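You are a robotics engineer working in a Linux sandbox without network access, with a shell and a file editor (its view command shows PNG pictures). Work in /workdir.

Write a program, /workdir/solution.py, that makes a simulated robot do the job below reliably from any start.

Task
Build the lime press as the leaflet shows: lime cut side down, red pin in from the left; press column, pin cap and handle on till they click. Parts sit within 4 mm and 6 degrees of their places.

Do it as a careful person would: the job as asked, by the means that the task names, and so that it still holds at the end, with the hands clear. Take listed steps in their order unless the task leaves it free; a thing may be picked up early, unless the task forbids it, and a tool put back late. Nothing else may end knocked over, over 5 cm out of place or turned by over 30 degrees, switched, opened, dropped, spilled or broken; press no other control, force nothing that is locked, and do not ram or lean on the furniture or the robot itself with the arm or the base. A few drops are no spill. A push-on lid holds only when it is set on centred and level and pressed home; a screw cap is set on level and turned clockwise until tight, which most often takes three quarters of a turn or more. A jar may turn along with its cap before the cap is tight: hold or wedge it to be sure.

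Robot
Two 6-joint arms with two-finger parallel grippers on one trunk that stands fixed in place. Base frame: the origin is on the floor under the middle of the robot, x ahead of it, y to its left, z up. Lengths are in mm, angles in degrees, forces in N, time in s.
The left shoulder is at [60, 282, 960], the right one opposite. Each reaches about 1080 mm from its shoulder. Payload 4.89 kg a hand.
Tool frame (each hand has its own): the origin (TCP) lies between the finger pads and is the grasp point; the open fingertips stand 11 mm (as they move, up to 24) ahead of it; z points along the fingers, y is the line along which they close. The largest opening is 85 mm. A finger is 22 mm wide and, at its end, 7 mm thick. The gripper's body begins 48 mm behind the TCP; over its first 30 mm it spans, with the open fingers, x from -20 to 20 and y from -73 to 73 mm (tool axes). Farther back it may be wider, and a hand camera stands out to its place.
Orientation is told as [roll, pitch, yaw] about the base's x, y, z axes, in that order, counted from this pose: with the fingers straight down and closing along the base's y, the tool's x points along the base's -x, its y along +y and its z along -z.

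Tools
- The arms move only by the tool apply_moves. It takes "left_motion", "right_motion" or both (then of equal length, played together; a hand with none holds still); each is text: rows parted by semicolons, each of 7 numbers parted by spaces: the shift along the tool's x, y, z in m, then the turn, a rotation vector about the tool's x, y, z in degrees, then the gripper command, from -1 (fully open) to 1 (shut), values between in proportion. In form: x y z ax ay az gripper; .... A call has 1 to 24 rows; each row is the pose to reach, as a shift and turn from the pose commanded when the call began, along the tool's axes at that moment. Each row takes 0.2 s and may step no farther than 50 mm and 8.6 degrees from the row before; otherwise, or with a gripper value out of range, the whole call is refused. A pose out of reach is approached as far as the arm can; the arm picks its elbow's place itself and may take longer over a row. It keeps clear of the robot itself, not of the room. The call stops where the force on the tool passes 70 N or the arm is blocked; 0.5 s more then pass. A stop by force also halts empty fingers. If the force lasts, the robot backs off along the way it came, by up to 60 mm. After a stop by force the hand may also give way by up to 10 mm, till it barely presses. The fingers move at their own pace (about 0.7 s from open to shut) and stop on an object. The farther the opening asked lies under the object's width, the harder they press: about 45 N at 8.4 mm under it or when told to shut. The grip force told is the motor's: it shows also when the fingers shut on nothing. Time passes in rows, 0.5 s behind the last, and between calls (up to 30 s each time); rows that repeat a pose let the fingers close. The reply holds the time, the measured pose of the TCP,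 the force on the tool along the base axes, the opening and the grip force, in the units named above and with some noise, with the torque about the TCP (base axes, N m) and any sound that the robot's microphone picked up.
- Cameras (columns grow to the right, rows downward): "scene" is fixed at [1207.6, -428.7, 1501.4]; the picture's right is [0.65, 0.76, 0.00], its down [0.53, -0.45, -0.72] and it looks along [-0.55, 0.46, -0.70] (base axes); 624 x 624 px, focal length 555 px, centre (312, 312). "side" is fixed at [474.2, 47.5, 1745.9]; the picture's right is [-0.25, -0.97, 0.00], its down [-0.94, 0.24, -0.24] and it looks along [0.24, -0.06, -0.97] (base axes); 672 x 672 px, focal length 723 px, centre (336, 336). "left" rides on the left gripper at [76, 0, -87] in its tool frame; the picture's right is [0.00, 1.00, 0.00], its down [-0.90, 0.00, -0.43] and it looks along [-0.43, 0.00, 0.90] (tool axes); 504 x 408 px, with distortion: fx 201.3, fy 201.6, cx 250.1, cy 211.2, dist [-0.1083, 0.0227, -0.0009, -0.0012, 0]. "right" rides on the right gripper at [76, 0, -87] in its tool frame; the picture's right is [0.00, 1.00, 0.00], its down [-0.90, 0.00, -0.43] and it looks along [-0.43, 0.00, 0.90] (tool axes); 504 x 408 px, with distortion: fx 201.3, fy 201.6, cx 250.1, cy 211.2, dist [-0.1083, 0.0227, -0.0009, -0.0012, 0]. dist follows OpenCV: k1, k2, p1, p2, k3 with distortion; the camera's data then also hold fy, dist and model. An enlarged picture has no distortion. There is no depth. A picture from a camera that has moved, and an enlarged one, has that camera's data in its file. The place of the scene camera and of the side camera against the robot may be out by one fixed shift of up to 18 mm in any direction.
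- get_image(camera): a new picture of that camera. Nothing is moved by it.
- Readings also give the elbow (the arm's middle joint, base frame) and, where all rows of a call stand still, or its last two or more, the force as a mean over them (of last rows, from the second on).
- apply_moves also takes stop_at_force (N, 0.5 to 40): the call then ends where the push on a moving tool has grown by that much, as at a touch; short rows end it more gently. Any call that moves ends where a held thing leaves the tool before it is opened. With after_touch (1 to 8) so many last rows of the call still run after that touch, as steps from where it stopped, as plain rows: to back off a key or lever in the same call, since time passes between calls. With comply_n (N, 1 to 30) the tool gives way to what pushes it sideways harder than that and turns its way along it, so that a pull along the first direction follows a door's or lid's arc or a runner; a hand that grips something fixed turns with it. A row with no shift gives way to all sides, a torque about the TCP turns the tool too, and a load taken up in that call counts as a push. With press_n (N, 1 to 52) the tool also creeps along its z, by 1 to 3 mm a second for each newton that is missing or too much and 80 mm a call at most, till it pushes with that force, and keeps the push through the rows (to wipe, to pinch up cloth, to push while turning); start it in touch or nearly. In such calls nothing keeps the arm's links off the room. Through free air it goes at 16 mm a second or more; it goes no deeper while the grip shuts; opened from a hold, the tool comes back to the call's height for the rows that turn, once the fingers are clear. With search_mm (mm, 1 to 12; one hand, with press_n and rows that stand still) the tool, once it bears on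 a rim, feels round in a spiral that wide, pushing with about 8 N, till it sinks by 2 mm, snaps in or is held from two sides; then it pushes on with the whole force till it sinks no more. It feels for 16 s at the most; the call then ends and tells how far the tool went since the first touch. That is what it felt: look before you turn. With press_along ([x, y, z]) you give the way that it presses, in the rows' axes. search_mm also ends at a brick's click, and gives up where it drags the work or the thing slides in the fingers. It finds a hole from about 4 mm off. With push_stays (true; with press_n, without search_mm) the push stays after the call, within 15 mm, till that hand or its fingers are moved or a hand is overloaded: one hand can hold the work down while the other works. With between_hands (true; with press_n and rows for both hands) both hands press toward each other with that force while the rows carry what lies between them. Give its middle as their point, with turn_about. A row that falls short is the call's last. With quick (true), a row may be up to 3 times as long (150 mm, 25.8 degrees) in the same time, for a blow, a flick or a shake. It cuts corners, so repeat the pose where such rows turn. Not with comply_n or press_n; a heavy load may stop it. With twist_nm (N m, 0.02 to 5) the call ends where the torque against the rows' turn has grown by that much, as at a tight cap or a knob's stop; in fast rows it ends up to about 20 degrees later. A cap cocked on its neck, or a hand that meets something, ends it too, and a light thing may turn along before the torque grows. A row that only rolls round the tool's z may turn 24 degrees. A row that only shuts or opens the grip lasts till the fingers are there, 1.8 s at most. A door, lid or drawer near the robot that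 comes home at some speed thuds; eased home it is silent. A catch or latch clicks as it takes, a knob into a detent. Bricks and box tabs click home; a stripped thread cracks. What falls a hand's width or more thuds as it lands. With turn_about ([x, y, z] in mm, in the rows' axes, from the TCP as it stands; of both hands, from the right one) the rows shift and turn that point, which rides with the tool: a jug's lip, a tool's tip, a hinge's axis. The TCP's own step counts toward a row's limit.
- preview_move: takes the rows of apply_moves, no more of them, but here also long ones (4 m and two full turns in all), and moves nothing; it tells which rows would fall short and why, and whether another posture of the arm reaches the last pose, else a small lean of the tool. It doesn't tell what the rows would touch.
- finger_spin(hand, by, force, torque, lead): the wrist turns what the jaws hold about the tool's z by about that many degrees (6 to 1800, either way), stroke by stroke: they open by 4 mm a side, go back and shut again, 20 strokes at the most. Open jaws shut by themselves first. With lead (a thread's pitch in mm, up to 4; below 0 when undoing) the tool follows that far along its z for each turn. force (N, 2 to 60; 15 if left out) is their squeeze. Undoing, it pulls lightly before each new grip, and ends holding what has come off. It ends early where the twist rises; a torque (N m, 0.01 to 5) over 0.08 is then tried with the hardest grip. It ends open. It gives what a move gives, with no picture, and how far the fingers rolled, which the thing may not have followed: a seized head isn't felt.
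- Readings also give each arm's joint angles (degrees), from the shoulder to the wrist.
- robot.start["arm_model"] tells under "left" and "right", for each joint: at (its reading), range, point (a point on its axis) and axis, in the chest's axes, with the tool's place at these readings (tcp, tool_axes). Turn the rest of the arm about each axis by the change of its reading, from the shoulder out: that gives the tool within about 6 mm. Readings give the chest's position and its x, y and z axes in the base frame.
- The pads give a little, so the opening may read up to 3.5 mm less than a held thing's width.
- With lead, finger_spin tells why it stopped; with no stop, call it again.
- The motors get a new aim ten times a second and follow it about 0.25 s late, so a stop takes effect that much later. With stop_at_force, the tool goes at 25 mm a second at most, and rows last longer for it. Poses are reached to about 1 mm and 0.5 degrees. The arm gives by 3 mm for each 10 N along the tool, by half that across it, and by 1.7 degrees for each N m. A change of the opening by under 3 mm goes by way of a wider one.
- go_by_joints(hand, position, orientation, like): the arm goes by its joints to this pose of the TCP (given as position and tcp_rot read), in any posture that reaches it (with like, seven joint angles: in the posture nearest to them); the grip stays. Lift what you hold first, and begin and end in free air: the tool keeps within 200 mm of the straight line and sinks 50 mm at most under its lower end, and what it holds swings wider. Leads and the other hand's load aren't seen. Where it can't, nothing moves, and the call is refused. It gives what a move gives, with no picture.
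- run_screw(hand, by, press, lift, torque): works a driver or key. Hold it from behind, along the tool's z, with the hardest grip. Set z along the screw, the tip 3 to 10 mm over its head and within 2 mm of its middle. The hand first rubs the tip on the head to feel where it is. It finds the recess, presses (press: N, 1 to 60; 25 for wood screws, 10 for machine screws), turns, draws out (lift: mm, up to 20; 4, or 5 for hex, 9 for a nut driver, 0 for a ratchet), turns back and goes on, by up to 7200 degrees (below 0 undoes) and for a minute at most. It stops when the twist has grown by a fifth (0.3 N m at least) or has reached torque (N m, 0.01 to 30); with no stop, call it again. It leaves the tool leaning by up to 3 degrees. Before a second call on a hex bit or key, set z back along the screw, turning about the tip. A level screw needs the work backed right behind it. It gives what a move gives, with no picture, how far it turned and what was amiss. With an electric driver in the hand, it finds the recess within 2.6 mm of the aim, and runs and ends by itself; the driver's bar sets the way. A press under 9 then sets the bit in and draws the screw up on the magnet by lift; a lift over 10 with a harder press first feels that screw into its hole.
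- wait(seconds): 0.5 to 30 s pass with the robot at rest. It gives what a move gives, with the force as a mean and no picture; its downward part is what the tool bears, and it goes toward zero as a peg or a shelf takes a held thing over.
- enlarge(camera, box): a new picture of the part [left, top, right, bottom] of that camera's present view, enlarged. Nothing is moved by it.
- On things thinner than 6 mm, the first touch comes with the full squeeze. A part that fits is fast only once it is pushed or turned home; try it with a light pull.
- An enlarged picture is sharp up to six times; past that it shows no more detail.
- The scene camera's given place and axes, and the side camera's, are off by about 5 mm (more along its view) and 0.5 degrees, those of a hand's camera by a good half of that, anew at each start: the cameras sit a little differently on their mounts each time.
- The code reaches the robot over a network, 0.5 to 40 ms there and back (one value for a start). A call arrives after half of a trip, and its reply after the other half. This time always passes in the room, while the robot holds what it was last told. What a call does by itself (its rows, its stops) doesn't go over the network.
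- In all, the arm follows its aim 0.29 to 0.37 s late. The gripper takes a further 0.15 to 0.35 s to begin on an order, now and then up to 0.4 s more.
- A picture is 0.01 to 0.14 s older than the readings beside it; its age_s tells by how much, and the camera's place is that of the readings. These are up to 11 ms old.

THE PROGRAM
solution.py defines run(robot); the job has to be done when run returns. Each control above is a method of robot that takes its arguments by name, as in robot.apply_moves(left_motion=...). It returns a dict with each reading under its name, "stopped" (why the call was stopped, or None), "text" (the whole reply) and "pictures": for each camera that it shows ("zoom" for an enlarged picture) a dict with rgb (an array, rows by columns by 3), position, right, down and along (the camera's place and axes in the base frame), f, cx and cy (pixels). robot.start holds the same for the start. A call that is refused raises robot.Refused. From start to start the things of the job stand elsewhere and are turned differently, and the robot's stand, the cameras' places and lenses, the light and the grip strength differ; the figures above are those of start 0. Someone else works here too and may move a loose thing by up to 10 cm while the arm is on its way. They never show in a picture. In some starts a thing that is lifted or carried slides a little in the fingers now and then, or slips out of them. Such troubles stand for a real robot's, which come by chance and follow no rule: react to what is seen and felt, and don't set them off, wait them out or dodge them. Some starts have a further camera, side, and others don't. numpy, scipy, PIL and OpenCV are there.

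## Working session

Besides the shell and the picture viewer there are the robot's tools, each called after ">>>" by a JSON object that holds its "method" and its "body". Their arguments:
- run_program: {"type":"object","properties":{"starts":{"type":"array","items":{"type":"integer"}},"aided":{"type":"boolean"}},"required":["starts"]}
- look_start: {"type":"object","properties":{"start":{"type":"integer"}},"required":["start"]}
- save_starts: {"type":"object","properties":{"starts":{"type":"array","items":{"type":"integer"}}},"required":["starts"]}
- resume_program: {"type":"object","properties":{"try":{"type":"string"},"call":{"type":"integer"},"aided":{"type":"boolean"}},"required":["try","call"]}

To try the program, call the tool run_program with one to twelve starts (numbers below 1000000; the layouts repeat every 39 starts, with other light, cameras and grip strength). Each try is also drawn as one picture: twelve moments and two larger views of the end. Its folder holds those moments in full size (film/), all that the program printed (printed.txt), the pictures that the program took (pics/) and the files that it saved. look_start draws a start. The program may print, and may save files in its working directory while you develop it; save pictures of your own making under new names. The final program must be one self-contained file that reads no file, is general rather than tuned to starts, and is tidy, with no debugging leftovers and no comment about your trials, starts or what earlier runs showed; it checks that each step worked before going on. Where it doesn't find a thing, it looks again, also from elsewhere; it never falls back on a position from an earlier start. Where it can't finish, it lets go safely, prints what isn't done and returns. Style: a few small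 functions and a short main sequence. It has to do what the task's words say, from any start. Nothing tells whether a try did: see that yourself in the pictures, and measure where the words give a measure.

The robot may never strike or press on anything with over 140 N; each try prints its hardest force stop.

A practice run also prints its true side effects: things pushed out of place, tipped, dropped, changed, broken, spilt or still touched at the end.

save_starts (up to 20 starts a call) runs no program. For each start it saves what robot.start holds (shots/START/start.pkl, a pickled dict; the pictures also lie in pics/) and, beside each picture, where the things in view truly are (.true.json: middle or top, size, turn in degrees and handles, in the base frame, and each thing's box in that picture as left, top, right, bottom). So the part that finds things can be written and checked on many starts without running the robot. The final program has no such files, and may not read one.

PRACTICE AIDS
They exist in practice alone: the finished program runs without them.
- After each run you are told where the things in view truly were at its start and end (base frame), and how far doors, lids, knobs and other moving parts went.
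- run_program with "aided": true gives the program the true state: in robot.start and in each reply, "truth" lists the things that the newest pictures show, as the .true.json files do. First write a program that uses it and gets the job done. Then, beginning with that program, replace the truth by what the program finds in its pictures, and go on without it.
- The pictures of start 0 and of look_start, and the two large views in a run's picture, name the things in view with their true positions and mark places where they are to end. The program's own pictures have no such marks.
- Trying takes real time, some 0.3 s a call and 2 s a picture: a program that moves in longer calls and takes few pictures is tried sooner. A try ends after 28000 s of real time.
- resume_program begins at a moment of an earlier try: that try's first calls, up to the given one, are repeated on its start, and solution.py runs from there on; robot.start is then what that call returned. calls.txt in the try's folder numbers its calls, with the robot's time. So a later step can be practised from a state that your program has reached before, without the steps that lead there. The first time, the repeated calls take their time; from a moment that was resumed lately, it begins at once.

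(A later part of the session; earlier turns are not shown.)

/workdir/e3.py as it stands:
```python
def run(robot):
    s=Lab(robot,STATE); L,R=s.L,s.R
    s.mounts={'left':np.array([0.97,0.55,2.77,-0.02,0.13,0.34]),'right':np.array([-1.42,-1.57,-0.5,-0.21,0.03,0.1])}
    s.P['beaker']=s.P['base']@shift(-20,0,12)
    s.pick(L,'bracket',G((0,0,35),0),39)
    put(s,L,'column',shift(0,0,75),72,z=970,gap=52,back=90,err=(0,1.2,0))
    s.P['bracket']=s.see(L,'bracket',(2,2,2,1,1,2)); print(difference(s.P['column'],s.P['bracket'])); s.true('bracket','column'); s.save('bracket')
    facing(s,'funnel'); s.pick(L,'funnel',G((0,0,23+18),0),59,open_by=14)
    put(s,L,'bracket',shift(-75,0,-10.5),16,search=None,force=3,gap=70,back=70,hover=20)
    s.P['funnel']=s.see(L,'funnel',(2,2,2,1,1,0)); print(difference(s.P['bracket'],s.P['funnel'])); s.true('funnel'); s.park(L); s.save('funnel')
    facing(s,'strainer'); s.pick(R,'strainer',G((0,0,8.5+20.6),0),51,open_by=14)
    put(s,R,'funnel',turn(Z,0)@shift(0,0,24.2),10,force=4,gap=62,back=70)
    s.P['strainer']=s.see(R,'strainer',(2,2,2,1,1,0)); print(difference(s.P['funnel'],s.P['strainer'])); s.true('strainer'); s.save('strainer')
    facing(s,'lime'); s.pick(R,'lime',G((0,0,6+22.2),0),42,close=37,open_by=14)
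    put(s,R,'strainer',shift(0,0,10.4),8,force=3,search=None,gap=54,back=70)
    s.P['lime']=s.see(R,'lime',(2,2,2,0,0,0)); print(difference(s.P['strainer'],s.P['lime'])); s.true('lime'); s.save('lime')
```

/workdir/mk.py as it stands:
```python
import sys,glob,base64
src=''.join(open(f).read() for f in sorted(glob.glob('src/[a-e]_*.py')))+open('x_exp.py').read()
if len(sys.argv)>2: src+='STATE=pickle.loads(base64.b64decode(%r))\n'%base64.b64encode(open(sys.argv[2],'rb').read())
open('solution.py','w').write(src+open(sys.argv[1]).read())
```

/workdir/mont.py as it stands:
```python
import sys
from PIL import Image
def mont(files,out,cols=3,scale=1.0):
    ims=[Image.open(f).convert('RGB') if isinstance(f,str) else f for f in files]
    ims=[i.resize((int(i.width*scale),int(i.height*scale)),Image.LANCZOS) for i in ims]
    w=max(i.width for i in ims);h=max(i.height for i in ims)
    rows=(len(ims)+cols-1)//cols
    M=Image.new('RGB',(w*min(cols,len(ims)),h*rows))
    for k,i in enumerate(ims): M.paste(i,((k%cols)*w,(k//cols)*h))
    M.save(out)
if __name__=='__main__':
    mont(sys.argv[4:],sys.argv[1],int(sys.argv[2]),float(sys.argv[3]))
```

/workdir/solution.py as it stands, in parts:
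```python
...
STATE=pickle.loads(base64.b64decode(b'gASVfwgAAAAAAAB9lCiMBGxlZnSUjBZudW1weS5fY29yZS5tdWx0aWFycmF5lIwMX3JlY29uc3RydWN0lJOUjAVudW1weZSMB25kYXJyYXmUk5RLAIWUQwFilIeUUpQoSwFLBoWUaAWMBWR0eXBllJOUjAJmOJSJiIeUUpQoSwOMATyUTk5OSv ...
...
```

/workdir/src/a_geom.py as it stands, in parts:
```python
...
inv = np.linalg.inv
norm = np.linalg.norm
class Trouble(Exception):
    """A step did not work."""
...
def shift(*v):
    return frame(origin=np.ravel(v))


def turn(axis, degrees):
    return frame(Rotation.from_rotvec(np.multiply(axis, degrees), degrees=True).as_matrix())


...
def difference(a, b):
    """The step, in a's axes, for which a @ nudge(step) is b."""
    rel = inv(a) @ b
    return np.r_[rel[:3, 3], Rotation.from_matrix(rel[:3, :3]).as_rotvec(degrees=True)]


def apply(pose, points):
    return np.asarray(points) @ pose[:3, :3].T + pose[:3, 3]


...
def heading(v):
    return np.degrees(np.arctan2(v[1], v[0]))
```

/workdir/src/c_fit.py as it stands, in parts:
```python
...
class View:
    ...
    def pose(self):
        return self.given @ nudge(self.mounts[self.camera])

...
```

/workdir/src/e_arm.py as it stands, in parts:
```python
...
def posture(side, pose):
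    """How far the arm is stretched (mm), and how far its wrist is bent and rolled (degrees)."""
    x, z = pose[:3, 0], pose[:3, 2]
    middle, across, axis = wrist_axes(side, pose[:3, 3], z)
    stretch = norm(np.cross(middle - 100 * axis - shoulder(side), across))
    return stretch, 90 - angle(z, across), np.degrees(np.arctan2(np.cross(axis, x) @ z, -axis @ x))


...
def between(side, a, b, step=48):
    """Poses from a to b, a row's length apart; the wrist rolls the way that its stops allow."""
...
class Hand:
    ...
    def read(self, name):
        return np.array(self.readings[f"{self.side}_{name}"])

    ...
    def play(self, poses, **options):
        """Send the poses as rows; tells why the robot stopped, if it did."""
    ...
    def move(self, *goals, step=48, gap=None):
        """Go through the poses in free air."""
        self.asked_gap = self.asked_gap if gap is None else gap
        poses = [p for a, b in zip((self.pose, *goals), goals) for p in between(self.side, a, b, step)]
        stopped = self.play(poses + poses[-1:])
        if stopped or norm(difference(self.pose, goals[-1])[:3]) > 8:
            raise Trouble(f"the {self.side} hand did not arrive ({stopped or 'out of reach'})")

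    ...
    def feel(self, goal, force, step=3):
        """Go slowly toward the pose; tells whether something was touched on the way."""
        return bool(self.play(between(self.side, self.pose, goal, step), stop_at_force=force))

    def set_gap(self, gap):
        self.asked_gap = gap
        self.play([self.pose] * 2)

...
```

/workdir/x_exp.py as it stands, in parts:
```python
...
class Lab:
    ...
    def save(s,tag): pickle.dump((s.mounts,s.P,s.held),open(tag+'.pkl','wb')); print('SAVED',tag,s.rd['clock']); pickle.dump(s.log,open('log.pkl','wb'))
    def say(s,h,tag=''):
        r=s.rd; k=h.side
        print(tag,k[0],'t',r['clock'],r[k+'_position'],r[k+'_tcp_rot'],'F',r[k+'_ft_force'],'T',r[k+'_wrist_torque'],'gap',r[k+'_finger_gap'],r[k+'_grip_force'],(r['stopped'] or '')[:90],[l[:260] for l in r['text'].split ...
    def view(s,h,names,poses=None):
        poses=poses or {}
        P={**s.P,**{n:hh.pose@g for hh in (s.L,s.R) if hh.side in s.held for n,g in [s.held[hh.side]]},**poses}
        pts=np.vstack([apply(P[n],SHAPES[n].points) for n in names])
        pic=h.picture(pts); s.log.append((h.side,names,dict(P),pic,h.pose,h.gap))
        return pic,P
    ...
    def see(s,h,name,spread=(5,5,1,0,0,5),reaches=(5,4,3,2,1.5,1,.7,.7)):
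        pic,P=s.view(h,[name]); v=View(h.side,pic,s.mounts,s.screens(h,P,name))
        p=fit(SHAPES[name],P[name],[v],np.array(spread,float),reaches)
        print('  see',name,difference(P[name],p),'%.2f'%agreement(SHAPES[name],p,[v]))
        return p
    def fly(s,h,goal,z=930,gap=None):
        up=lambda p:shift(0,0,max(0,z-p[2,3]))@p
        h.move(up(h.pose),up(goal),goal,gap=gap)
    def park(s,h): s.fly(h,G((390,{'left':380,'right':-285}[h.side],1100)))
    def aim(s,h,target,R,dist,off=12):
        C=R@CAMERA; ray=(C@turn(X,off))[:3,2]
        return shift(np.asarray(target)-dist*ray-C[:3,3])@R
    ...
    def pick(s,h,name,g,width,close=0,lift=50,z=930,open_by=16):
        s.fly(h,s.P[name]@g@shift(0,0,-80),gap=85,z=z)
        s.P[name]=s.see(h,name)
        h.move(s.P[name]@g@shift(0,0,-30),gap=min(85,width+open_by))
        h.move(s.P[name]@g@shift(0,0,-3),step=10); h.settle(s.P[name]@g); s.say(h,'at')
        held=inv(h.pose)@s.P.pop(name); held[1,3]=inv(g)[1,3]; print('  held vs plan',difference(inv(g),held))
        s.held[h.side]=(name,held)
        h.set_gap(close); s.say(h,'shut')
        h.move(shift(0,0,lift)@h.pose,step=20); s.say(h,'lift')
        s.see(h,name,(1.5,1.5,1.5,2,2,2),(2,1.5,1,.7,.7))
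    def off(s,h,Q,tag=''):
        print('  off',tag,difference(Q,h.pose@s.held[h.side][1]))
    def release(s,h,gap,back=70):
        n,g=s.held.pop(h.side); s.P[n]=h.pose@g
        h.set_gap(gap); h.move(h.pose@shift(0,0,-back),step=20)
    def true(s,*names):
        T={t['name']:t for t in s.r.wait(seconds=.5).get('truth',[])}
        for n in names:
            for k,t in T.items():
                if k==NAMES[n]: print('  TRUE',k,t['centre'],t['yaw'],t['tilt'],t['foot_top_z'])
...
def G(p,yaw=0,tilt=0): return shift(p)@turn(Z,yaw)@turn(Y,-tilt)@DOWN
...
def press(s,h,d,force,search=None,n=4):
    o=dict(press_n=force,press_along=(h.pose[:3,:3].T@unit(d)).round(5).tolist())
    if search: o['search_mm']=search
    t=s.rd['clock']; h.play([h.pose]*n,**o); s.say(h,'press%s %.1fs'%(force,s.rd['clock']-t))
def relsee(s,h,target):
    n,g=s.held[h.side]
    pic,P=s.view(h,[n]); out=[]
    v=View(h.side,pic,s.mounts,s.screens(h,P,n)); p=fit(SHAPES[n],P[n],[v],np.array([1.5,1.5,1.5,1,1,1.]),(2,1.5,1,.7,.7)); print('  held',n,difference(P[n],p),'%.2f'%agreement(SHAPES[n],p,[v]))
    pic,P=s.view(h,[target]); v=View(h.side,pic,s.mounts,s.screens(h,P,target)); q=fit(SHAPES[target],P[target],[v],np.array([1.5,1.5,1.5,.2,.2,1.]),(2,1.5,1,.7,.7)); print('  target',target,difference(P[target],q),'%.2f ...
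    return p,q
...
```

>>> {"method": "resume_program", "body": {"try": "015_start38", "call": 65, "aided": true}}

```text
start 38: the program crashed; ended at 120 s after 12 calls; force stops 0; side effects: none; picture: runs/018_start38/film.png
truly, at the start (base frame, mm): press base middle [657.0, 21.0, 749.0], turned -95.0 degrees; juice beaker middle [668.0, -355.0, 766.0], turned -107.0 degrees; ring bracket middle [564.0, 250.0, 762.0], turned -90.0 degrees; press funnel middle [507.0, -16.0, 756.0], turned 114.0 degrees; press strainer middle [582.0, -332.0, 748.0], turned -105.0 degrees; key lime half middle [461.0, -136.0, 751.0], turned 76.0 degrees; press lever middle [651.0, -125.0, 759.0], turned -90.0 degrees; pivot pin middle [552.0, 161.0, 756.0], turned 90.0 degrees; press column middle [708.0, 338.0, 812.0], turned -83.0 degrees; pin cap middle [524.0, -135.0, 756.0], turned 92.0 degrees; lever handle middle [552.0, -185.0, 757.0], turned -90.0 degrees; left press parts tray middle [612.0, 210.0, 754.0], turned -90.0 degrees; right press parts tray middle [612.0, -180.0, 748.0], turned -90.0 degrees
truly, at the end (base frame, mm): press base middle [657.0, 21.0, 749.0], turned -95.0 degrees; juice beaker middle [637.0, 23.0, 778.0], turned -91.0 degrees; ring bracket middle [572.0, 251.0, 762.0], turned -89.0 degrees; press funnel middle [507.0, -16.0, 756.0], turned 114.0 degrees; press strainer middle [582.0, -332.0, 748.0], turned -105.0 degrees; key lime half middle [461.0, -136.0, 751.0], turned 76.0 degrees; press lever middle [651.0, -125.0, 759.0], turned -90.0 degrees; pivot pin middle [552.0, 161.0, 756.0], turned 90.0 degrees; press column middle [712.0, 16.0, 818.0], turned -96.0 degrees; pin cap middle [524.0, -135.0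, 756.0], turned 92.0 degrees; lever handle middle [552.0, -185.0, 757.0], turned -90.0 degrees; left press parts tray middle [612.0, 210.0, 754.0], turned -90.0 degrees; right press parts tray middle [612.0, -180.0, 748.0], turned -90.0 degrees
  see bracket [ 0.09  0.24 -0.61 -0.   -0.    0.04] 0.54
at l t 115.4 [608.0, 250.8, 779.5] [0.0, 0.0, -0.2] F [0.1, -0.6, -0.3] T [-0.02, -0.01, -0.01] gap 55.2 0.1  []
  held vs plan [-0.41  0.   -0.11 -0.   -0.    0.24]
shut l t 117.1 [608.0, 250.7, 779.6] [0.0, 0.0, -0.2] F [0.2, -0.1, 0.8] T [0.05, 0.13, -0.02] gap 39.1 28.7  []
lift l t 118.5 [607.8, 250.6, 829.6] [0.0, 0.0, -0.2] F [0.9, 0.8, -1.3] T [0.01, -0.04, 0.03] gap 0.0 4.1  []
  see bracket [-0.07 -1.22 -0.06  0.02  0.06 -0.96] 0.08
Traceback (most recent call last):
  File "solution.py", line 515, in run
    put(s,L,'column',shift(0,0,75),72,z=970,gap=52,back=90,err=(0,1.2,0))
    ~~~^^^^^^^^^^^^^^^^^^^^^^^^^^^^^^^^^^^^^^^^^^^^^^^^^^^^^^^^^^^^^^^^^^
  File "solution.py", line 502, in put
    s.fly(h,shift(0,0,above+hover)@s.P[target]@rel@inv(g),z=z)
    ~~~~~^^^^^^^^^^^^^^^^^^^^^^^^^^^^^^^^^^^^^^^^^^^^^^^^^^^^^
  File "solution.py", line 446, in fly
    h.move(up(h.pose),up(goal),goal,gap=gap)
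    ~~~~~~^^^^^^^^^^^^^^^^^^^^^^^^^^^^^^^^^^
  File "solution.py", line 390, in move
    raise Trouble(f"the {self.side} hand did not arrive ({stopped or 'out of reach'})")
<run_path>.Trouble: the left hand did not arrive (stopped in row 1 (left hand): the held thing left the tool; the commanded pose is now the measured one)
```

```bash
cd /workdir && cut -c1-420 runs/018_start38/printed.txt | head -40
```

```text
  see bracket [ 0.09  0.24 -0.61 -0.   -0.    0.04] 0.54
at l t 115.4 [608.0, 250.8, 779.5] [0.0, 0.0, -0.2] F [0.1, -0.6, -0.3] T [-0.02, -0.01, -0.01] gap 55.2 0.1  []
  held vs plan [-0.41  0.   -0.11 -0.   -0.    0.24]
shut l t 117.1 [608.0, 250.7, 779.6] [0.0, 0.0, -0.2] F [0.2, -0.1, 0.8] T [0.05, 0.13, -0.02] gap 39.1 28.7  []
lift l t 118.5 [607.8, 250.6, 829.6] [0.0, 0.0, -0.2] F [0.9, 0.8, -1.3] T [0.01, -0.04, 0.03] gap 0.0 4.1  []
  see bracket [-0.07 -1.22 -0.06  0.02  0.06 -0.96] 0.08
Traceback (most recent call last):
  File "solution.py", line 515, in run
    put(s,L,'column',shift(0,0,75),72,z=970,gap=52,back=90,err=(0,1.2,0))
    ~~~^^^^^^^^^^^^^^^^^^^^^^^^^^^^^^^^^^^^^^^^^^^^^^^^^^^^^^^^^^^^^^^^^^
  File "solution.py", line 502, in put
    s.fly(h,shift(0,0,above+hover)@s.P[target]@rel@inv(g),z=z)
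    ~~~~~^^^^^^^^^^^^^^^^^^^^^^^^^^^^^^^^^^^^^^^^^^^^^^^^^^^^^
  File "solution.py", line 446, in fly
    h.move(up(h.pose),up(goal),goal,gap=gap)
    ~~~~~~^^^^^^^^^^^^^^^^^^^^^^^^^^^^^^^^^^
  File "solution.py", line 390, in move
    raise Trouble(f"the {self.side} hand did not arrive ({stopped or 'out of reach'})")
<run_path>.Trouble: the left hand did not arrive (stopped in row 1 (left hand): the held thing left the tool; the commanded pose is now the measured one)
```

```bash
cd /workdir && python3 - <<'E'
s=open('x_exp.py').read()
s=s.replace('''        s.see(h,name,(1.5,1.5,1.5,2,2,2),(2,1.5,1,.7,.7))
    def off''','''        if h.gap<width-8:
            print('LOST'); s.held.pop(h.side); s.P[name]=before; h.set_gap(85); h.move(shift(0,0,40)@h.pose); s.P[name]=s.see(h,name,(15,15,1,0,0,15),(15,12,8,5,3,2,1))
            return s.pick(h,name,g,width,close,lift,z,open_by)
        s.see(h,name,(1.5,1.5,1.5,2,2,2),(2,1.5,1,.7,.7))
    def off''').replace("held=inv(h.pose)@s.P.pop(name);","before=s.P.pop(name); held=inv(h.pose)@before;")
open('x_exp.py','w').write(s)
E
python3 mk.py e3.py runs/015_start38/beaker.pkl
```

```text
(no output)
```

>>> {"method": "resume_program", "body": {"try": "015_start38", "call": 65, "aided": true}}

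```text
start 38: the program ran to its end; ended at 224 s after 81 calls; force stops 0; side effects: none; picture: runs/019_start38/film.png
truly, at the start (base frame, mm): press base middle [657.0, 21.0, 749.0], turned -95.0 degrees; juice beaker middle [668.0, -355.0, 766.0], turned -107.0 degrees; ring bracket middle [564.0, 250.0, 762.0], turned -90.0 degrees; press funnel middle [507.0, -16.0, 756.0], turned 114.0 degrees; press strainer middle [582.0, -332.0, 748.0], turned -105.0 degrees; key lime half middle [461.0, -136.0, 751.0], turned 76.0 degrees; press lever middle [651.0, -125.0, 759.0], turned -90.0 degrees; pivot pin middle [552.0, 161.0, 756.0], turned 90.0 degrees; press column middle [708.0, 338.0, 812.0], turned -83.0 degrees; pin cap middle [524.0, -135.0, 756.0], turned 92.0 degrees; lever handle middle [552.0, -185.0, 757.0], turned -90.0 degrees; left press parts tray middle [612.0, 210.0, 754.0], turned -90.0 degrees; right press parts tray middle [612.0, -180.0, 748.0], turned -90.0 degrees
truly, at the end (base frame, mm): press base middle [657.0, 21.0, 749.0], turned -95.0 degrees; juice beaker middle [637.0, 23.0, 778.0], turned -90.0 degrees; ring bracket middle [661.0, 21.0, 856.0], turned -96.0 degrees; press funnel middle [527.0, 73.0, 756.0], turned -32.0 degrees; press strainer middle [529.0, 21.0, 753.0], turned -27.0 degrees; key lime half middle [635.0, 25.0, 827.0], turned 72.0 degrees; press lever middle [651.0, -125.0, 759.0], turned -90.0 degrees; pivot pin middle [552.0, 161.0, 756.0], turned 90.0 degrees; press column middle [712.0, 16.0, 818.0], turned -96.0 degrees; pin cap middle [524.0, -135.0, 756.0], turned 94.0 degrees; lever handle middle [552.0, -185.0, 757.0], turned -90.0 degrees; left press parts tray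 middle [612.0, 210.0, 754.0], turned -90.0 degrees; right press parts tray middle [612.0, -180.0, 748.0], turned -90.0 degrees; lime press leaflet middle [947.0, -90.0, 873.0], turned -103.0 degrees
target bracket [ 0.42 -0.26 -0.53  0.03 -0.01  0.15] 0.15
  off pre [-0.33 -0.11 15.99  0.18 -0.11 -0.01]
press3 1.4s l t 153.4 [637.9, 25.0, 929.0] [-1.7, -0.3, -6.4] F [0.7, 0.0, 0.2] T [-0.01, -0.01, -0.03] gap 58.1 28.6  []
  off  [-0.11 -0.16 10.99  0.18 -0.11 -0.01]
  see funnel [-0.66  1.    0.58 -0.55 -1.12  0.  ] 0.12
[-75.76   0.84   1.07  -0.37  -1.22  -0.14]
  TRUE press funnel [534.0, 62.0, 756.0] -26.0 180 [740.0, 772.0]
SAVED funnel 161.7
  see strainer [ 0.08 -0.29 -0.09 -0.   -0.    0.85] 0.74
at r t 172.5 [582.9, -332.2, 769.4] [-0.1, 0.1, 0.9] F [-0.7, -0.1, 0.6] T [-0.02, -0.01, -0.02] gap 65.3 0.0  []
  held vs plan [-0.77  0.   -0.4   0.1  -0.1  -0.05]
shut r t 174.6 [582.9, -332.2, 769.6] [0.0, 0.1, 0.9] F [0.2, -0.4, -0.3] T [0.03, -0.04, -0.03] gap 50.6 28.6  []
lift r t 176.1 [582.1, -331.9, 819.4] [-0.1, 0.1, 0.9] F [-0.2, -0.4, -0.6] T [0.02, 0.01, 0.0] gap 50.6 28.5  []
  see strainer [-0.03 -0.77 -0.82 -0.04  0.06  0.04] 0.66
  held strainer [ 0.14 -0.51 -1.17  0.   -0.08  0.04] 0.72
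  target funnel [ 0.43  0.07 -0.85 -0.01 -0.01  0.01] 0.11
  off pre [-1.22 -0.54  8.89 -0.36  0.02  0.01]
press4 12.7s r t 194.1 [636.9, 28.7, 872.2] [-2.3, -1.0, -6.5] F [0.7, 0.4, -0.2] T [-0.01, -0.02, -0.01] gap 50.6 28.7  []
  off  [ -3.15   2.59 -70.43  -0.36   0.02   0.01]
  see strainer [ 0.61 -0.83 -0.85 -0.38 -0.42 -0.  ] 0.27
[ -2.54   1.76 -47.08  -0.74  -0.4   -0.09]
  TRUE press strainer [529.0, 21.0, 753.0] -27.0 168 [738.0, 768.0]
SAVED strainer 198.0
  see lime [-0.39 -0.19  0.39  0.   -0.   -0.78] 0.78
at r t 210.5 [459.6, -136.3, 769.0] [0.0, 0.1, -0.5] F [-0.1, -0.6, 0.5] T [-0.01, -0.02, 0.03] gap 56.0 0.0  []
  held vs plan [ 1.06  0.   -0.41  0.   -0.1  -0.28]
shut r t 212.0 [459.6, -136.3, 769.1] [0.0, 0.2, -1.0] F [0.0, 1.2, -0.2] T [-0.01, 0.01, 0.01] gap 39.5 5.3  []
lift r t 213.5 [459.7, -137.1, 820.1] [0.0, 0.1, -1.0] F [0.6, 0.4, -0.7] T [0.0, 0.02, 0.0] gap 39.5 5.5  []
  see lime [ 0.9  -0.58 -2.11 -0.1  -0.12  0.07] 0.81
  held lime [ 0.4  -0.59 -0.04  0.04  0.02  0.  ] 0.34
  target strainer [-0.27 -0.33 -0.75  0.01 -0.01  0.05] 0.35
  off pre [-0.17 -1.38  8.41  0.02 -0.39 -0.02]
press3 1.5s r t 219.7 [634.3, 27.3, 883.0] [-2.6, -1.8, -6.0] F [0.5, 0.3, 0.1] T [0.01, -0.03, 0.04] gap 39.5 5.3  []
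  off  [ 0.07 -1.24  4.    0.02 -0.29 -0.02]
  see lime [ 0.24  1.85  0.22 -0.    0.    0.  ] 0.14
[ 0.31  0.61 14.63  0.02 -0.29  0.15]
  TRUE key lime half [635.0, 25.0, 827.0] 72.0 7 [813.0, 841.0]
SAVED lime 222.9
```

```bash
cd /workdir && cut -c1-420 runs/019_start38/printed.txt | head -40
```

```text
  see bracket [ 0.14  0.22 -0.73 -0.   -0.    0.04] 0.54
at l t 115.4 [607.1, 249.8, 779.0] [0.2, -0.2, 0.1] F [-0.5, -0.3, 0.1] T [-0.02, 0.0, 0.01] gap 55.2 0.0  []
  held vs plan [ 0.41  0.    0.27 -0.2   0.2  -0.06]
shut l t 117.8 [607.0, 249.8, 779.0] [0.2, -0.1, 0.1] F [-0.6, -0.3, 0.4] T [0.03, -0.03, 0.05] gap 38.9 28.7  []
lift l t 119.2 [606.7, 249.7, 828.8] [0.2, -0.2, 0.1] F [0.1, 0.4, -1.7] T [-0.02, -0.03, 0.0] gap 38.9 28.4  []
  see bracket [ 0.37  0.58  0.33 -0.17 -0.03 -0.07] 0.66
  held bracket [ 0.33  0.59  0.4  -0.   -0.45 -0.05] 0.54
  target column [ 0.31 -0.14 -0.25  0.07  0.02  0.1 ] 0.50
  off pre [-0.45  3.   70.89  0.01 -0.05  0.19]
press6 1.6s l t 127.0 [711.7, 18.8, 924.6] [-0.1, 0.1, -5.2] F [0.4, -0.8, 0.0] T [-0.04, -0.06, 0.01] gap 38.9 28.7 stopped in row 4 (left hand): it sank and bears again, or is held from two sides; the comm ['the left tool went since the first touch: [-0.1, 0.1, 0.0]', 'heard: snap']
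  off  [-0.26  2.82 70.79 -0.29 -0.35  0.09]
  see bracket [ 0.82 -2.41 -2.1  -1.19  0.21 -1.15] 0.08
[  0.57   0.4  143.71  -1.48  -0.14  -1.07]
  TRUE ring bracket [659.0, 21.0, 856.0] -95.0 49 [797.0, 915.0]
  TRUE press column [712.0, 16.0, 818.0] -96.0 0 [746.0, 891.0]
SAVED bracket 130.4
  see funnel [ 0.83  0.63 -0.14 -0.    0.   -0.06] 0.74
at l t 143.1 [508.2, -14.9, 780.5] [0.0, 0.0, 0.0] F [0.0, -0.3, 0.1] T [0.0, 0.0, 0.0] gap 73.0 0.0  []
  held vs plan [-0.37  0.    0.36 -0.    0.   -0.06]
shut l t 145.5 [507.5, -15.6, 780.6] [0.0, 0.1, 0.0] F [0.1, -0.2, 0.0] T [0.0, 0.01, 0.01] gap 58.1 28.6  []
lift l t 147.0 [507.6, -14.3, 830.5] [0.0, 0.0, 0.0] F [0.7, -0.9, -0.3] T [-0.01, 0.0, -0.01] gap 58.1 28.1  []
  see funnel [ 0.98  0.73 -0.1   0.49  0.27  0.21] 0.64
  held funnel [ 1.05  0.88 -0.15  0.41  0.24  0.01] 0.65
  target bracket [ 0.42 -0.26 -0.53  0.03 -0.01  0.15] 0.15
  off pre [-0.33 -0.11 15.99  0.18 -0.11 -0.01]
press3 1.4s l t 153.4 [637.9, 25.0, 929.0] [-1.7, -0.3, -6.4] F [0.7, 0.0, 0.2] T [-0.01, -0.01, -0.03] gap 58.1 28.6  []
  off  [-0.11 -0.16 10.99  0.18 -0.11 -0.01]
  see funnel [-0.66  1.    0.58 -0.55 -1.12  0.  ] 0.12
[-75.76   0.84   1.07  -0.37  -1.22  -0.14]
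  TRUE press funnel [534.0, 62.0, 756.0] -26.0 180 [740.0, 772.0]
SAVED funnel 161.7
  see strainer [ 0.08 -0.29 -0.09 -0.   -0.    0.85] 0.74
at r t 172.5 [582.9, -332.2, 769.4] [-0.1, 0.1, 0.9] F [-0.7, -0.1, 0.6] T [-0.02, -0.01, -0.02] gap 65.3 0.0  []
  held vs plan [-0.77  0.   -0.4   0.1  -0.1  -0.05]
shut r t 174.6 [582.9, -332.2, 769.6] [0.0, 0.1, 0.9] F [0.2, -0.4, -0.3] T [0.03, -0.04, -0.03] gap 50.6 28.6  []
lift r t 176.1 [582.1, -331.9, 819.4] [-0.1, 0.1, 0.9] F [-0.2, -0.4, -0.6] T [0.02, 0.01, 0.0] gap 50.6 28.5  []
  see strainer [-0.03 -0.77 -0.82 -0.04  0.06  0.04] 0.66
  held strainer [ 0.14 -0.51 -1.17  0.   -0.08  0.04] 0.72
  target funnel [ 0.43  0.07 -0.85 -0.01 -0.01  0.01] 0.11
  off pre [-1.22 -0.54  8.89 -0.36  0.02  0.01]
```

```bash
cd /workdir && cat >> x_exp.py <<'E'
def settle(h,goal,d,tol=.45):
    for i in range(5):
        h.move(goal,step=10); e=goal[:3,3]-h.pose[:3,3]
        if norm(np.cross(e,d))<tol: break
    print('  settled',i,e)
def put(s,h,target,rel,above,force=6,search=4,z=930,gap=60,back=70,err=(0,0,0),hover=15,tol=1.5,comply=None,d=-Z,click=0):
    n,g=s.held[h.side]
    s.fly(h,shift(-d*(above+hover))@s.P[target]@rel@inv(g),z=z)
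    p,q=relsee(s,h,target); s.P[target]=q; g=inv(h.pose)@p; s.held[h.side]=n,g; Q=q@rel
    if n in('beaker','funnel','strainer','lime'): Q=Q@turn(Z,heading((inv(Q)@p)[:3,0]))
    settle(h,shift(-d*above)@Q@shift(err)@inv(g),d); s.off(h,Q,'pre')
    left=lambda:(Q[:3,3]-(h.pose@g)[:3,3])@d
    o={'comply_n':comply} if comply else {}
    h.play(between(h.side,h.pose,shift(d*(left()+2))@h.pose,4),stop_at_force=5,**o); s.say(h,'feel'); s.off(h,Q)
    for i in range(3):
        if left()<tol: break
        press(s,h,d,force,search); s.off(h,Q)
    if left()>tol+2: s.save('stuck'); raise Trouble('stuck')
    if gap: s.release(h,gap,back)
E
sed -i 's/search=None,force=3/force=4/; s/force=3,search=None/force=3/' e3.py; python3 mk.py e3.py runs/015_start38/beaker.pkl
```

```text
(no output)
```

>>> {"method": "resume_program", "body": {"try": "015_start38", "call": 65, "aided": true}}

```text
start 38: the program ran to its end; ended at 261 s after 96 calls; force stops 0; side effects: none; picture: runs/020_start38/film.png
truly, at the start (base frame, mm): press base middle [657.0, 21.0, 749.0], turned -95.0 degrees; juice beaker middle [668.0, -355.0, 766.0], turned -107.0 degrees; ring bracket middle [564.0, 250.0, 762.0], turned -90.0 degrees; press funnel middle [507.0, -16.0, 756.0], turned 114.0 degrees; press strainer middle [582.0, -332.0, 748.0], turned -105.0 degrees; key lime half middle [461.0, -136.0, 751.0], turned 76.0 degrees; press lever middle [651.0, -125.0, 759.0], turned -90.0 degrees; pivot pin middle [552.0, 161.0, 756.0], turned 90.0 degrees; press column middle [708.0, 338.0, 812.0], turned -83.0 degrees; pin cap middle [524.0, -135.0, 756.0], turned 92.0 degrees; lever handle middle [552.0, -185.0, 757.0], turned -90.0 degrees; left press parts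 tray middle [612.0, 210.0, 754.0], turned -90.0 degrees; right press parts tray middle [612.0, -180.0, 748.0], turned -90.0 degrees
truly, at the end (base frame, mm): press base middle [657.0, 21.0, 749.0], turned -95.0 degrees; juice beaker middle [637.0, 23.0, 778.0], turned -91.0 degrees; ring bracket middle [668.0, 20.0, 838.0], turned -95.0 degrees; press funnel middle [638.0, 22.0, 826.0], turned 110.0 degrees; press strainer middle [637.0, 23.0, 843.0], turned -112.0 degrees; key lime half middle [636.0, 23.0, 857.0], turned 74.0 degrees; press lever middle [651.0, -125.0, 759.0], turned -90.0 degrees; pivot pin middle [552.0, 161.0, 756.0], turned 90.0 degrees; press column middle [712.0, 16.0, 818.0], turned -95.0 degrees; pin cap middle [524.0, -135.0, 756.0], turned 92.0 degrees; lever handle middle [552.0, -185.0, 757.0], turned -90.0 degrees; left press parts tray middle [612.0, 210.0, 754.0], turned -90.0 degrees; right press parts tray middle [612.0, -180.0, 748.0], turned -90.0 degrees; lime press leaflet middle [947.0, -90.0, 873.0], turned -103.0 degrees
 is held from two sides; the comm ['the left tool went since the first touch: [-0.7, -0.7, 0.0]']
  off  [ 0.3  -0.52  2.03  0.78  0.1   1.7 ]
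  see funnel [-0.62 -0.13 -0.42 -0.63  0.06  0.  ] 0.74
[-75.32  -0.67  -8.88   0.16   0.15   1.75]
  TRUE press funnel [638.0, 22.0, 827.0] 110.0 1 [810.0, 843.0]
SAVED funnel 201.2
  see strainer [-0.16 -0.45  0.04 -0.   -0.   -0.88] 0.74
at r t 212.3 [581.7, -333.6, 769.4] [0.0, 0.2, -1.3] F [0.3, 0.2, 0.4] T [0.0, 0.0, 0.02] gap 65.1 0.1  []
  held vs plan [ 0.22  0.   -0.25 -0.   -0.2   0.42]
shut r t 214.6 [581.8, -333.6, 769.2] [0.0, 0.2, -1.3] F [-0.1, 1.1, -0.2] T [-0.01, -0.01, 0.02] gap 51.0 28.9  []
lift r t 216.1 [582.2, -332.7, 818.4] [0.0, 0.2, -1.3] F [0.5, 0.3, -0.3] T [-0.03, -0.03, -0.02] gap 51.0 28.6  []
  see strainer [ 0.03 -0.79 -0.67  0.06 -0.02  0.02] 0.67
  held strainer [ 0.61 -0.78 -0.63  0.09  0.08  0.02] 0.74
  target funnel [-0.17 -1.22 -0.08  0.   -0.02  0.02] 0.77
  settled 4 [-1.1  -0.24 -0.57]
  off pre [ 1.06  0.18 10.56 -0.27  0.24  0.  ]
feel r t 227.9 [637.7, 22.8, 864.3] [-0.3, -0.3, -3.8] F [0.6, -0.6, 1.0] T [0.07, -0.05, 0.03] gap 51.0 28.4 stopped in row 4 (right hand): the force on the tool changed by as much as was asked; the  []
  off  [ 1.01  0.17 -0.13 -0.27  0.14  0.  ]
  see strainer [-0.73  0.5   1.08  0.27 -0.56 -0.  ] 0.78
[ 0.29  0.67 25.15  0.   -0.42  0.39]
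  TRUE press strainer [638.0, 23.0, 844.0] -112.0 1 [835.0, 852.0]
SAVED strainer 231.8
  see lime [-0.49 -0.3   0.45  0.   -0.   -1.42] 0.78
at r t 243.3 [460.3, -135.8, 768.6] [-0.1, -0.1, -1.3] F [-0.2, -0.5, 0.0] T [-0.02, -0.02, 0.03] gap 56.2 0.0  []
  held vs plan [ 0.17  0.    0.05  0.1   0.1  -0.12]
shut r t 244.8 [460.3, -135.8, 768.6] [-0.1, -0.1, -1.3] F [0.1, -1.0, 0.7] T [0.01, -0.04, -0.02] gap 39.5 5.9  []
lift r t 246.3 [460.6, -138.1, 819.3] [-0.1, -0.1, -1.3] F [-0.3, -0.1, 0.4] T [-0.03, -0.04, 0.02] gap 39.5 5.4  []
  see lime [ 1.13 -0.5  -1.69 -0.02 -0.36  0.14] 0.81
  held lime [ 1.18 -0.66 -1.65 -0.03 -0.12  0.03] 0.84
  target strainer [ 0.13 -0.21 -0.13 -0.   -0.01 -0.02] 0.71
  settled 4 [ 0.56 -0.59 -0.24]
  off pre [-0.33  0.46  8.26 -0.18 -0.23  0.  ]
feel r t 256.4 [636.0, 23.6, 874.9] [-0.2, -1.2, -3.5] F [0.5, 0.4, 1.6] T [-0.09, -0.02, 0.0] gap 39.5 6.4  []
  off  [ 0.01  0.59 -0.55 -0.18 -0.23  0.  ]
  see lime [-0.96 -0.27  1.83 -0.   -0.   -0.  ] 0.82
[-0.96  0.32 11.68 -0.18 -0.23 -0.21]
  TRUE key lime half [636.0, 23.0, 857.0] 74.0 1 [846.0, 869.0]
SAVED lime 259.6
```

```bash
cd /workdir && grep -v '^at\|^shut\|vs plan' runs/020_start38/printed.txt | cut -c1-420 | head -24
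```

```text
  see bracket [ 0.14  0.22 -0.73 -0.   -0.    0.04] 0.54
lift l t 116.0 [608.1, 250.7, 828.9] [0.0, 0.0, 0.1] F [0.1, -0.6, -0.1] T [0.0, -0.06, -0.02] gap 38.7 28.7  []
  see bracket [ 0.57  0.42 -0.02  0.09 -0.16 -0.02] 0.65
  held bracket [ 0.49  0.73  0.32  0.08 -0.35 -0.09] 0.54
  target column [ 0.49 -0.22  0.29  0.07  0.05 -0.02] 0.49
  settled 2 [-0.05 -0.14  0.83]
  off pre [-0.32  1.38 71.17  0.1   0.13  0.16]
feel l t 127.2 [712.3, 16.0, 885.1] [0.0, 0.3, -5.4] F [3.5, -3.7, -3.9] T [-0.05, -0.13, -0.03] gap 38.7 29.0 stopped in row 12 (left hand): the force on the tool changed by as much as was asked; the  ['heard: snap']
  off  [-0.09  0.36 30.26 -0.1  -0.17 -0.04]
press6 12.1s l t 139.3 [712.8, 15.7, 856.2] [0.4, 0.6, -5.4] F [-0.3, -0.8, -0.2] T [-0.04, -0.05, -0.04] gap 38.7 27.9 stopped in row 4 (left hand): it sank and bears again, or is held from two sides; the comm ['the left tool went since the first touch: [0.7, -0.3, 0.1]']
  off  [ 0.37  0.36  1.37  0.3   0.13 -0.04]
  see bracket [-0.25 -0.39 -0.59 -0.39 -1.01 -0.06] 0.52
[ 0.12 -0.03 75.78 -0.09 -0.88 -0.11]
  TRUE ring bracket [668.0, 20.0, 838.0] -96.0 1 [820.0, 856.0]
  TRUE press column [712.0, 16.0, 818.0] -96.0 0 [746.0, 891.0]
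SAVED bracket 142.7
  see funnel [ 1.16  0.87  0.02 -0.    0.    0.11] 0.74
lift l t 159.3 [508.6, -13.6, 831.1] [0.0, 0.0, 0.4] F [-0.2, 0.7, -0.5] T [0.01, -0.02, 0.04] gap 58.2 29.0  []
  see funnel [ 0.29  0.84 -0.18  0.68  0.23 -0.01] 0.65
  held funnel [ 0.26  0.76 -0.27  0.58  0.3   0.11] 0.66
  target bracket [ 0.5   0.08 -0.69  0.03 -0.03  0.09] 0.59
  settled 4 [-0.36 -0.69 -0.13]
  off pre [ 0.06  0.74 16.13  0.06  0.59 -0.  ]
feel l t 170.7 [638.6, 23.9, 852.0] [-0.5, -0.4, -5.3] F [-0.1, 0.2, 0.6] T [0.06, -0.01, 0.01] gap 58.2 28.8 stopped in row 5 (left hand): the force on the tool changed by as much as was asked; the c []
```

```bash
cd /workdir && tail -3 runs/020_start38/calls.txt && cat > e3.py <<'E'
def run(robot):
    s=Lab(robot,STATE); L,R=s.L,s.R
    s.pick(R,'lever',G((-42,0,-5+24)),12,open_by=16)
    s.fly(R,G((640,-120,1010)),z=960)
    c=apply(R.pose@s.held['right'][1],(-60,0,-8))
    g=s.aim(L,c,G((0,0,0),-50,65),230); print(g[:3,3],posture('left',g))
    s.fly(L,g,z=1000); s.view(L,['lever'])
    R.move(G((640,-120,1090)),G((640,-120,1090),-30,50)); s.view(L,['lever'])
    s.park(L); R.move(G((640,-120,1010)))
    h=R;n='lever';d=-Z
    s.fly(h,shift(0,0,45)@s.P['column']@shift(0,0,133)@inv(s.held['right'][1]),z=960)
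    p,q=relsee(s,h,'column'); s.P['column']=q; g=inv(h.pose)@p; s.held[h.side]=n,g; Q=q@shift(0,0,133)
    settle(h,shift(0,0,24)@Q@inv(g),d); s.off(h,Q,'pre'); s.save('prelever')
    h.feel(shift(0,0,-30)@h.pose,3); s.say(h,'feel'); s.off(h,Q)
    press(s,h,d,4,None,8); s.off(h,Q); s.true('lever','lime')
    s.release(h,28,60)
    s.P['lever']=s.see(R,'lever',(3,2,3,2,5,2)); print(difference(s.P['column'],s.P['lever'])); s.true('lever','lime'); s.park(R)
    g=s.aim(L,apply(Q,(-30,0,0)),G((0,0,0),-50,60),230); s.fly(L,g,z=1000); s.view(L,['lever','funnel'])
    s.save('lever')
E
python3 mk.py e3.py runs/020_start38/lime.pkl
```

```text
159 259.6 s apply_moves
160 259.6 s enlarge
161 260.7 s wait
```

```bash
cd /workdir && ls runs | tail -3 && tail -22 solution.py | cut -c1-160
```

```text
018_start38
019_start38
020_start38
    if left()>tol+2: s.save('stuck'); raise Trouble('stuck')
    if gap: s.release(h,gap,back)
STATE=pickle.loads(base64.b64decode(b'gASVfwgAAAAAAAB9lCiMBGxlZnSUjBZudW1weS5fY29yZS5tdWx0aWFycmF5lIwMX3JlY29uc3RydWN0lJOUjAVudW1weZSMB25kYXJyYXmUk5RLAIWUQwFilI
def run(robot):
    s=Lab(robot,STATE); L,R=s.L,s.R
    s.pick(R,'lever',G((-42,0,-5+24)),12,open_by=16)
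    s.fly(R,G((640,-120,1010)),z=960)
    c=apply(R.pose@s.held['right'][1],(-60,0,-8))
    g=s.aim(L,c,G((0,0,0),-50,65),230); print(g[:3,3],posture('left',g))
    s.fly(L,g,z=1000); s.view(L,['lever'])
    R.move(G((640,-120,1090)),G((640,-120,1090),-30,50)); s.view(L,['lever'])
    s.park(L); R.move(G((640,-120,1010)))
    h=R;n='lever';d=-Z
    s.fly(h,shift(0,0,45)@s.P['column']@shift(0,0,133)@inv(s.held['right'][1]),z=960)
    p,q=relsee(s,h,'column'); s.P['column']=q; g=inv(h.pose)@p; s.held[h.side]=n,g; Q=q@shift(0,0,133)
    settle(h,shift(0,0,24)@Q@inv(g),d); s.off(h,Q,'pre'); s.save('prelever')
    h.feel(shift(0,0,-30)@h.pose,3); s.say(h,'feel'); s.off(h,Q)
    press(s,h,d,4,None,8); s.off(h,Q); s.true('lever','lime')
    s.release(h,28,60)
    s.P['lever']=s.see(R,'lever',(3,2,3,2,5,2)); print(difference(s.P['column'],s.P['lever'])); s.true('lever','lime'); s.park(R)
    g=s.aim(L,apply(Q,(-30,0,0)),G((0,0,0),-50,60),230); s.fly(L,g,z=1000); s.view(L,['lever','funnel'])
    s.save('lever')
```

>>> {"method": "resume_program", "body": {"try": "020_start38", "call": 161, "aided": true}}

```text
start 38: the program ran to its end; ended at 302 s after 31 calls; force stops 0; side effects: none; picture: runs/021_start38/film.png
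truly, at the start (base frame, mm): press base middle [657.0, 21.0, 749.0], turned -95.0 degrees; juice beaker middle [668.0, -355.0, 766.0], turned -107.0 degrees; ring bracket middle [564.0, 250.0, 762.0], turned -90.0 degrees; press funnel middle [507.0, -16.0, 756.0], turned 114.0 degrees; press strainer middle [582.0, -332.0, 748.0], turned -105.0 degrees; key lime half middle [461.0, -136.0, 751.0], turned 76.0 degrees; press lever middle [651.0, -125.0, 759.0], turned -90.0 degrees; pivot pin middle [552.0, 161.0, 756.0], turned 90.0 degrees; press column middle [708.0, 338.0, 812.0], turned -83.0 degrees; pin cap middle [524.0, -135.0, 756.0], turned 92.0 degrees; lever handle middle [552.0, -185.0, 757.0], turned -90.0 degrees; left press parts tray middle [612.0, 210.0, 754.0], turned -90.0 degrees; right press parts tray middle [612.0, -180.0, 748.0], turned -90.0 degrees
truly, at the end (base frame, mm): press base middle [657.0, 21.0, 749.0], turned -95.0 degrees; juice beaker middle [637.0, 23.0, 778.0], turned -91.0 degrees; ring bracket middle [661.0, 21.0, 835.0], turned -95.0 degrees; press funnel middle [631.0, 24.0, 820.0], turned 105.0 degrees; press strainer middle [628.0, 24.0, 837.0], turned -112.0 degrees; key lime half middle [626.0, 24.0, 851.0], turned 73.0 degrees; press lever middle [656.0, 22.0, 877.0], turned -96.0 degrees; pivot pin middle [552.0, 161.0, 756.0], turned 90.0 degrees; press column middle [706.0, 17.0, 819.0], turned -95.0 degrees; pin cap middle [524.0, -135.0, 756.0], turned 88.0 degrees; lever handle middle [552.0, -185.0, 757.0], turned -90.0 degrees; left press parts tray middle [612.0, 210.0, 754.0], turned -90.0 degrees; right press parts tray middle [612.0, -180.0, 748.0], turned -90.0 degrees; lime press leaflet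 middle [947.0, -90.0, 873.0], turned -103.0 degrees
  see lever [-0.74 -0.57 -1.01 -0.   -0.    0.13] 0.64
at r t 260.9 [665.5, -125.9, 781.4] [0.2, -0.2, 0.1] F [-0.5, -0.1, -0.8] T [-0.02, 0.01, 0.0] gap 27.7 0.0  []
  held vs plan [-0.3   0.   -0.05 -0.2   0.2   0.03]
shut r t 262.4 [665.5, -125.9, 781.4] [0.1, -0.1, 0.1] F [-0.3, 0.0, -0.7] T [0.0, 0.0, 0.0] gap 11.8 29.0  []
lift r t 263.9 [667.7, -125.6, 831.7] [-0.1, 0.0, 0.1] F [0.7, 0.0, -0.8] T [0.02, 0.0, -0.02] gap 11.8 28.8  []
  see lever [ 0.28 -0.89 -1.24 -0.46 -0.48 -0.13] 0.62
[ 547.13  -32.5  1060.24] (np.float64(397.4775550639361), np.float64(-25.204805249327606), np.float64(-12.678228322967332))
  held lever [ 0.45 -0.3  -0.9   0.16 -0.58  0.07] 0.59
  target column [ 0.    0.08 -0.01 -0.    0.   -0.01] 0.01
  settled 2 [-0.17  0.14 -0.49]
  off pre [ 0.12 -0.41 24.57 -0.22 -0.1  -0.28]
SAVED prelever 286.1
feel r t 287.5 [672.4, 21.5, 916.4] [-0.2, 0.4, -5.9] F [0.3, 0.0, 0.0] T [0.04, -0.02, -0.01] gap 11.8 28.4 stopped in row 4 (right hand): the force on the tool changed by as much as was asked; the  []
  off  [ 1.4   0.51 18.15 -0.22 -0.2  -0.28]
press4 2.3s r t 289.8 [672.2, 21.1, 916.3] [-0.2, 0.3, -5.9] F [-0.4, -1.3, 2.6] T [-0.02, -0.08, -0.03] gap 11.8 29.5  []
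  off  [ 1.28  0.09 18.12 -0.22 -0.3  -0.28]
  TRUE press lever [657.0, 22.0, 894.0] -96.0 90 [879.0, 908.0]
  TRUE key lime half [626.0, 24.0, 851.0] 73.0 7 [837.0, 865.0]
  see lever [-1.81 -1.17 -1.21 -0.72 -8.26 -0.35] 0.39
[ -0.53  -1.08 149.91  -0.96  -8.56  -0.62]
  TRUE press lever [656.0, 22.0, 877.0] -96.0 94 [858.0, 896.0]
  TRUE key lime half [626.0, 24.0, 851.0] 73.0 7 [837.0, 864.0]
SAVED lever 302.0
```

```bash
cd /workdir && ls runs/021_start38/pics | grep png | tr '\n' ' '; python3 mont.py v/m.png 3 1 $(ls runs/021_start38/pics/*zoom.png | tail -8); head -8 runs/021_start38/calls.txt
```

```text
198_zoom.png 205_zoom.png 208_zoom.png 210_zoom.png 215_zoom.png 216_zoom.png 226_zoom.png 230_zoom.png 1 4.0 s apply_moves
2 4.0 s enlarge
3 7.6 s apply_moves
4 7.6 s enlarge
5 9.7 s apply_moves
6 9.8 s enlarge
7 13.5 s apply_moves
8 13.6 s enlarge
```

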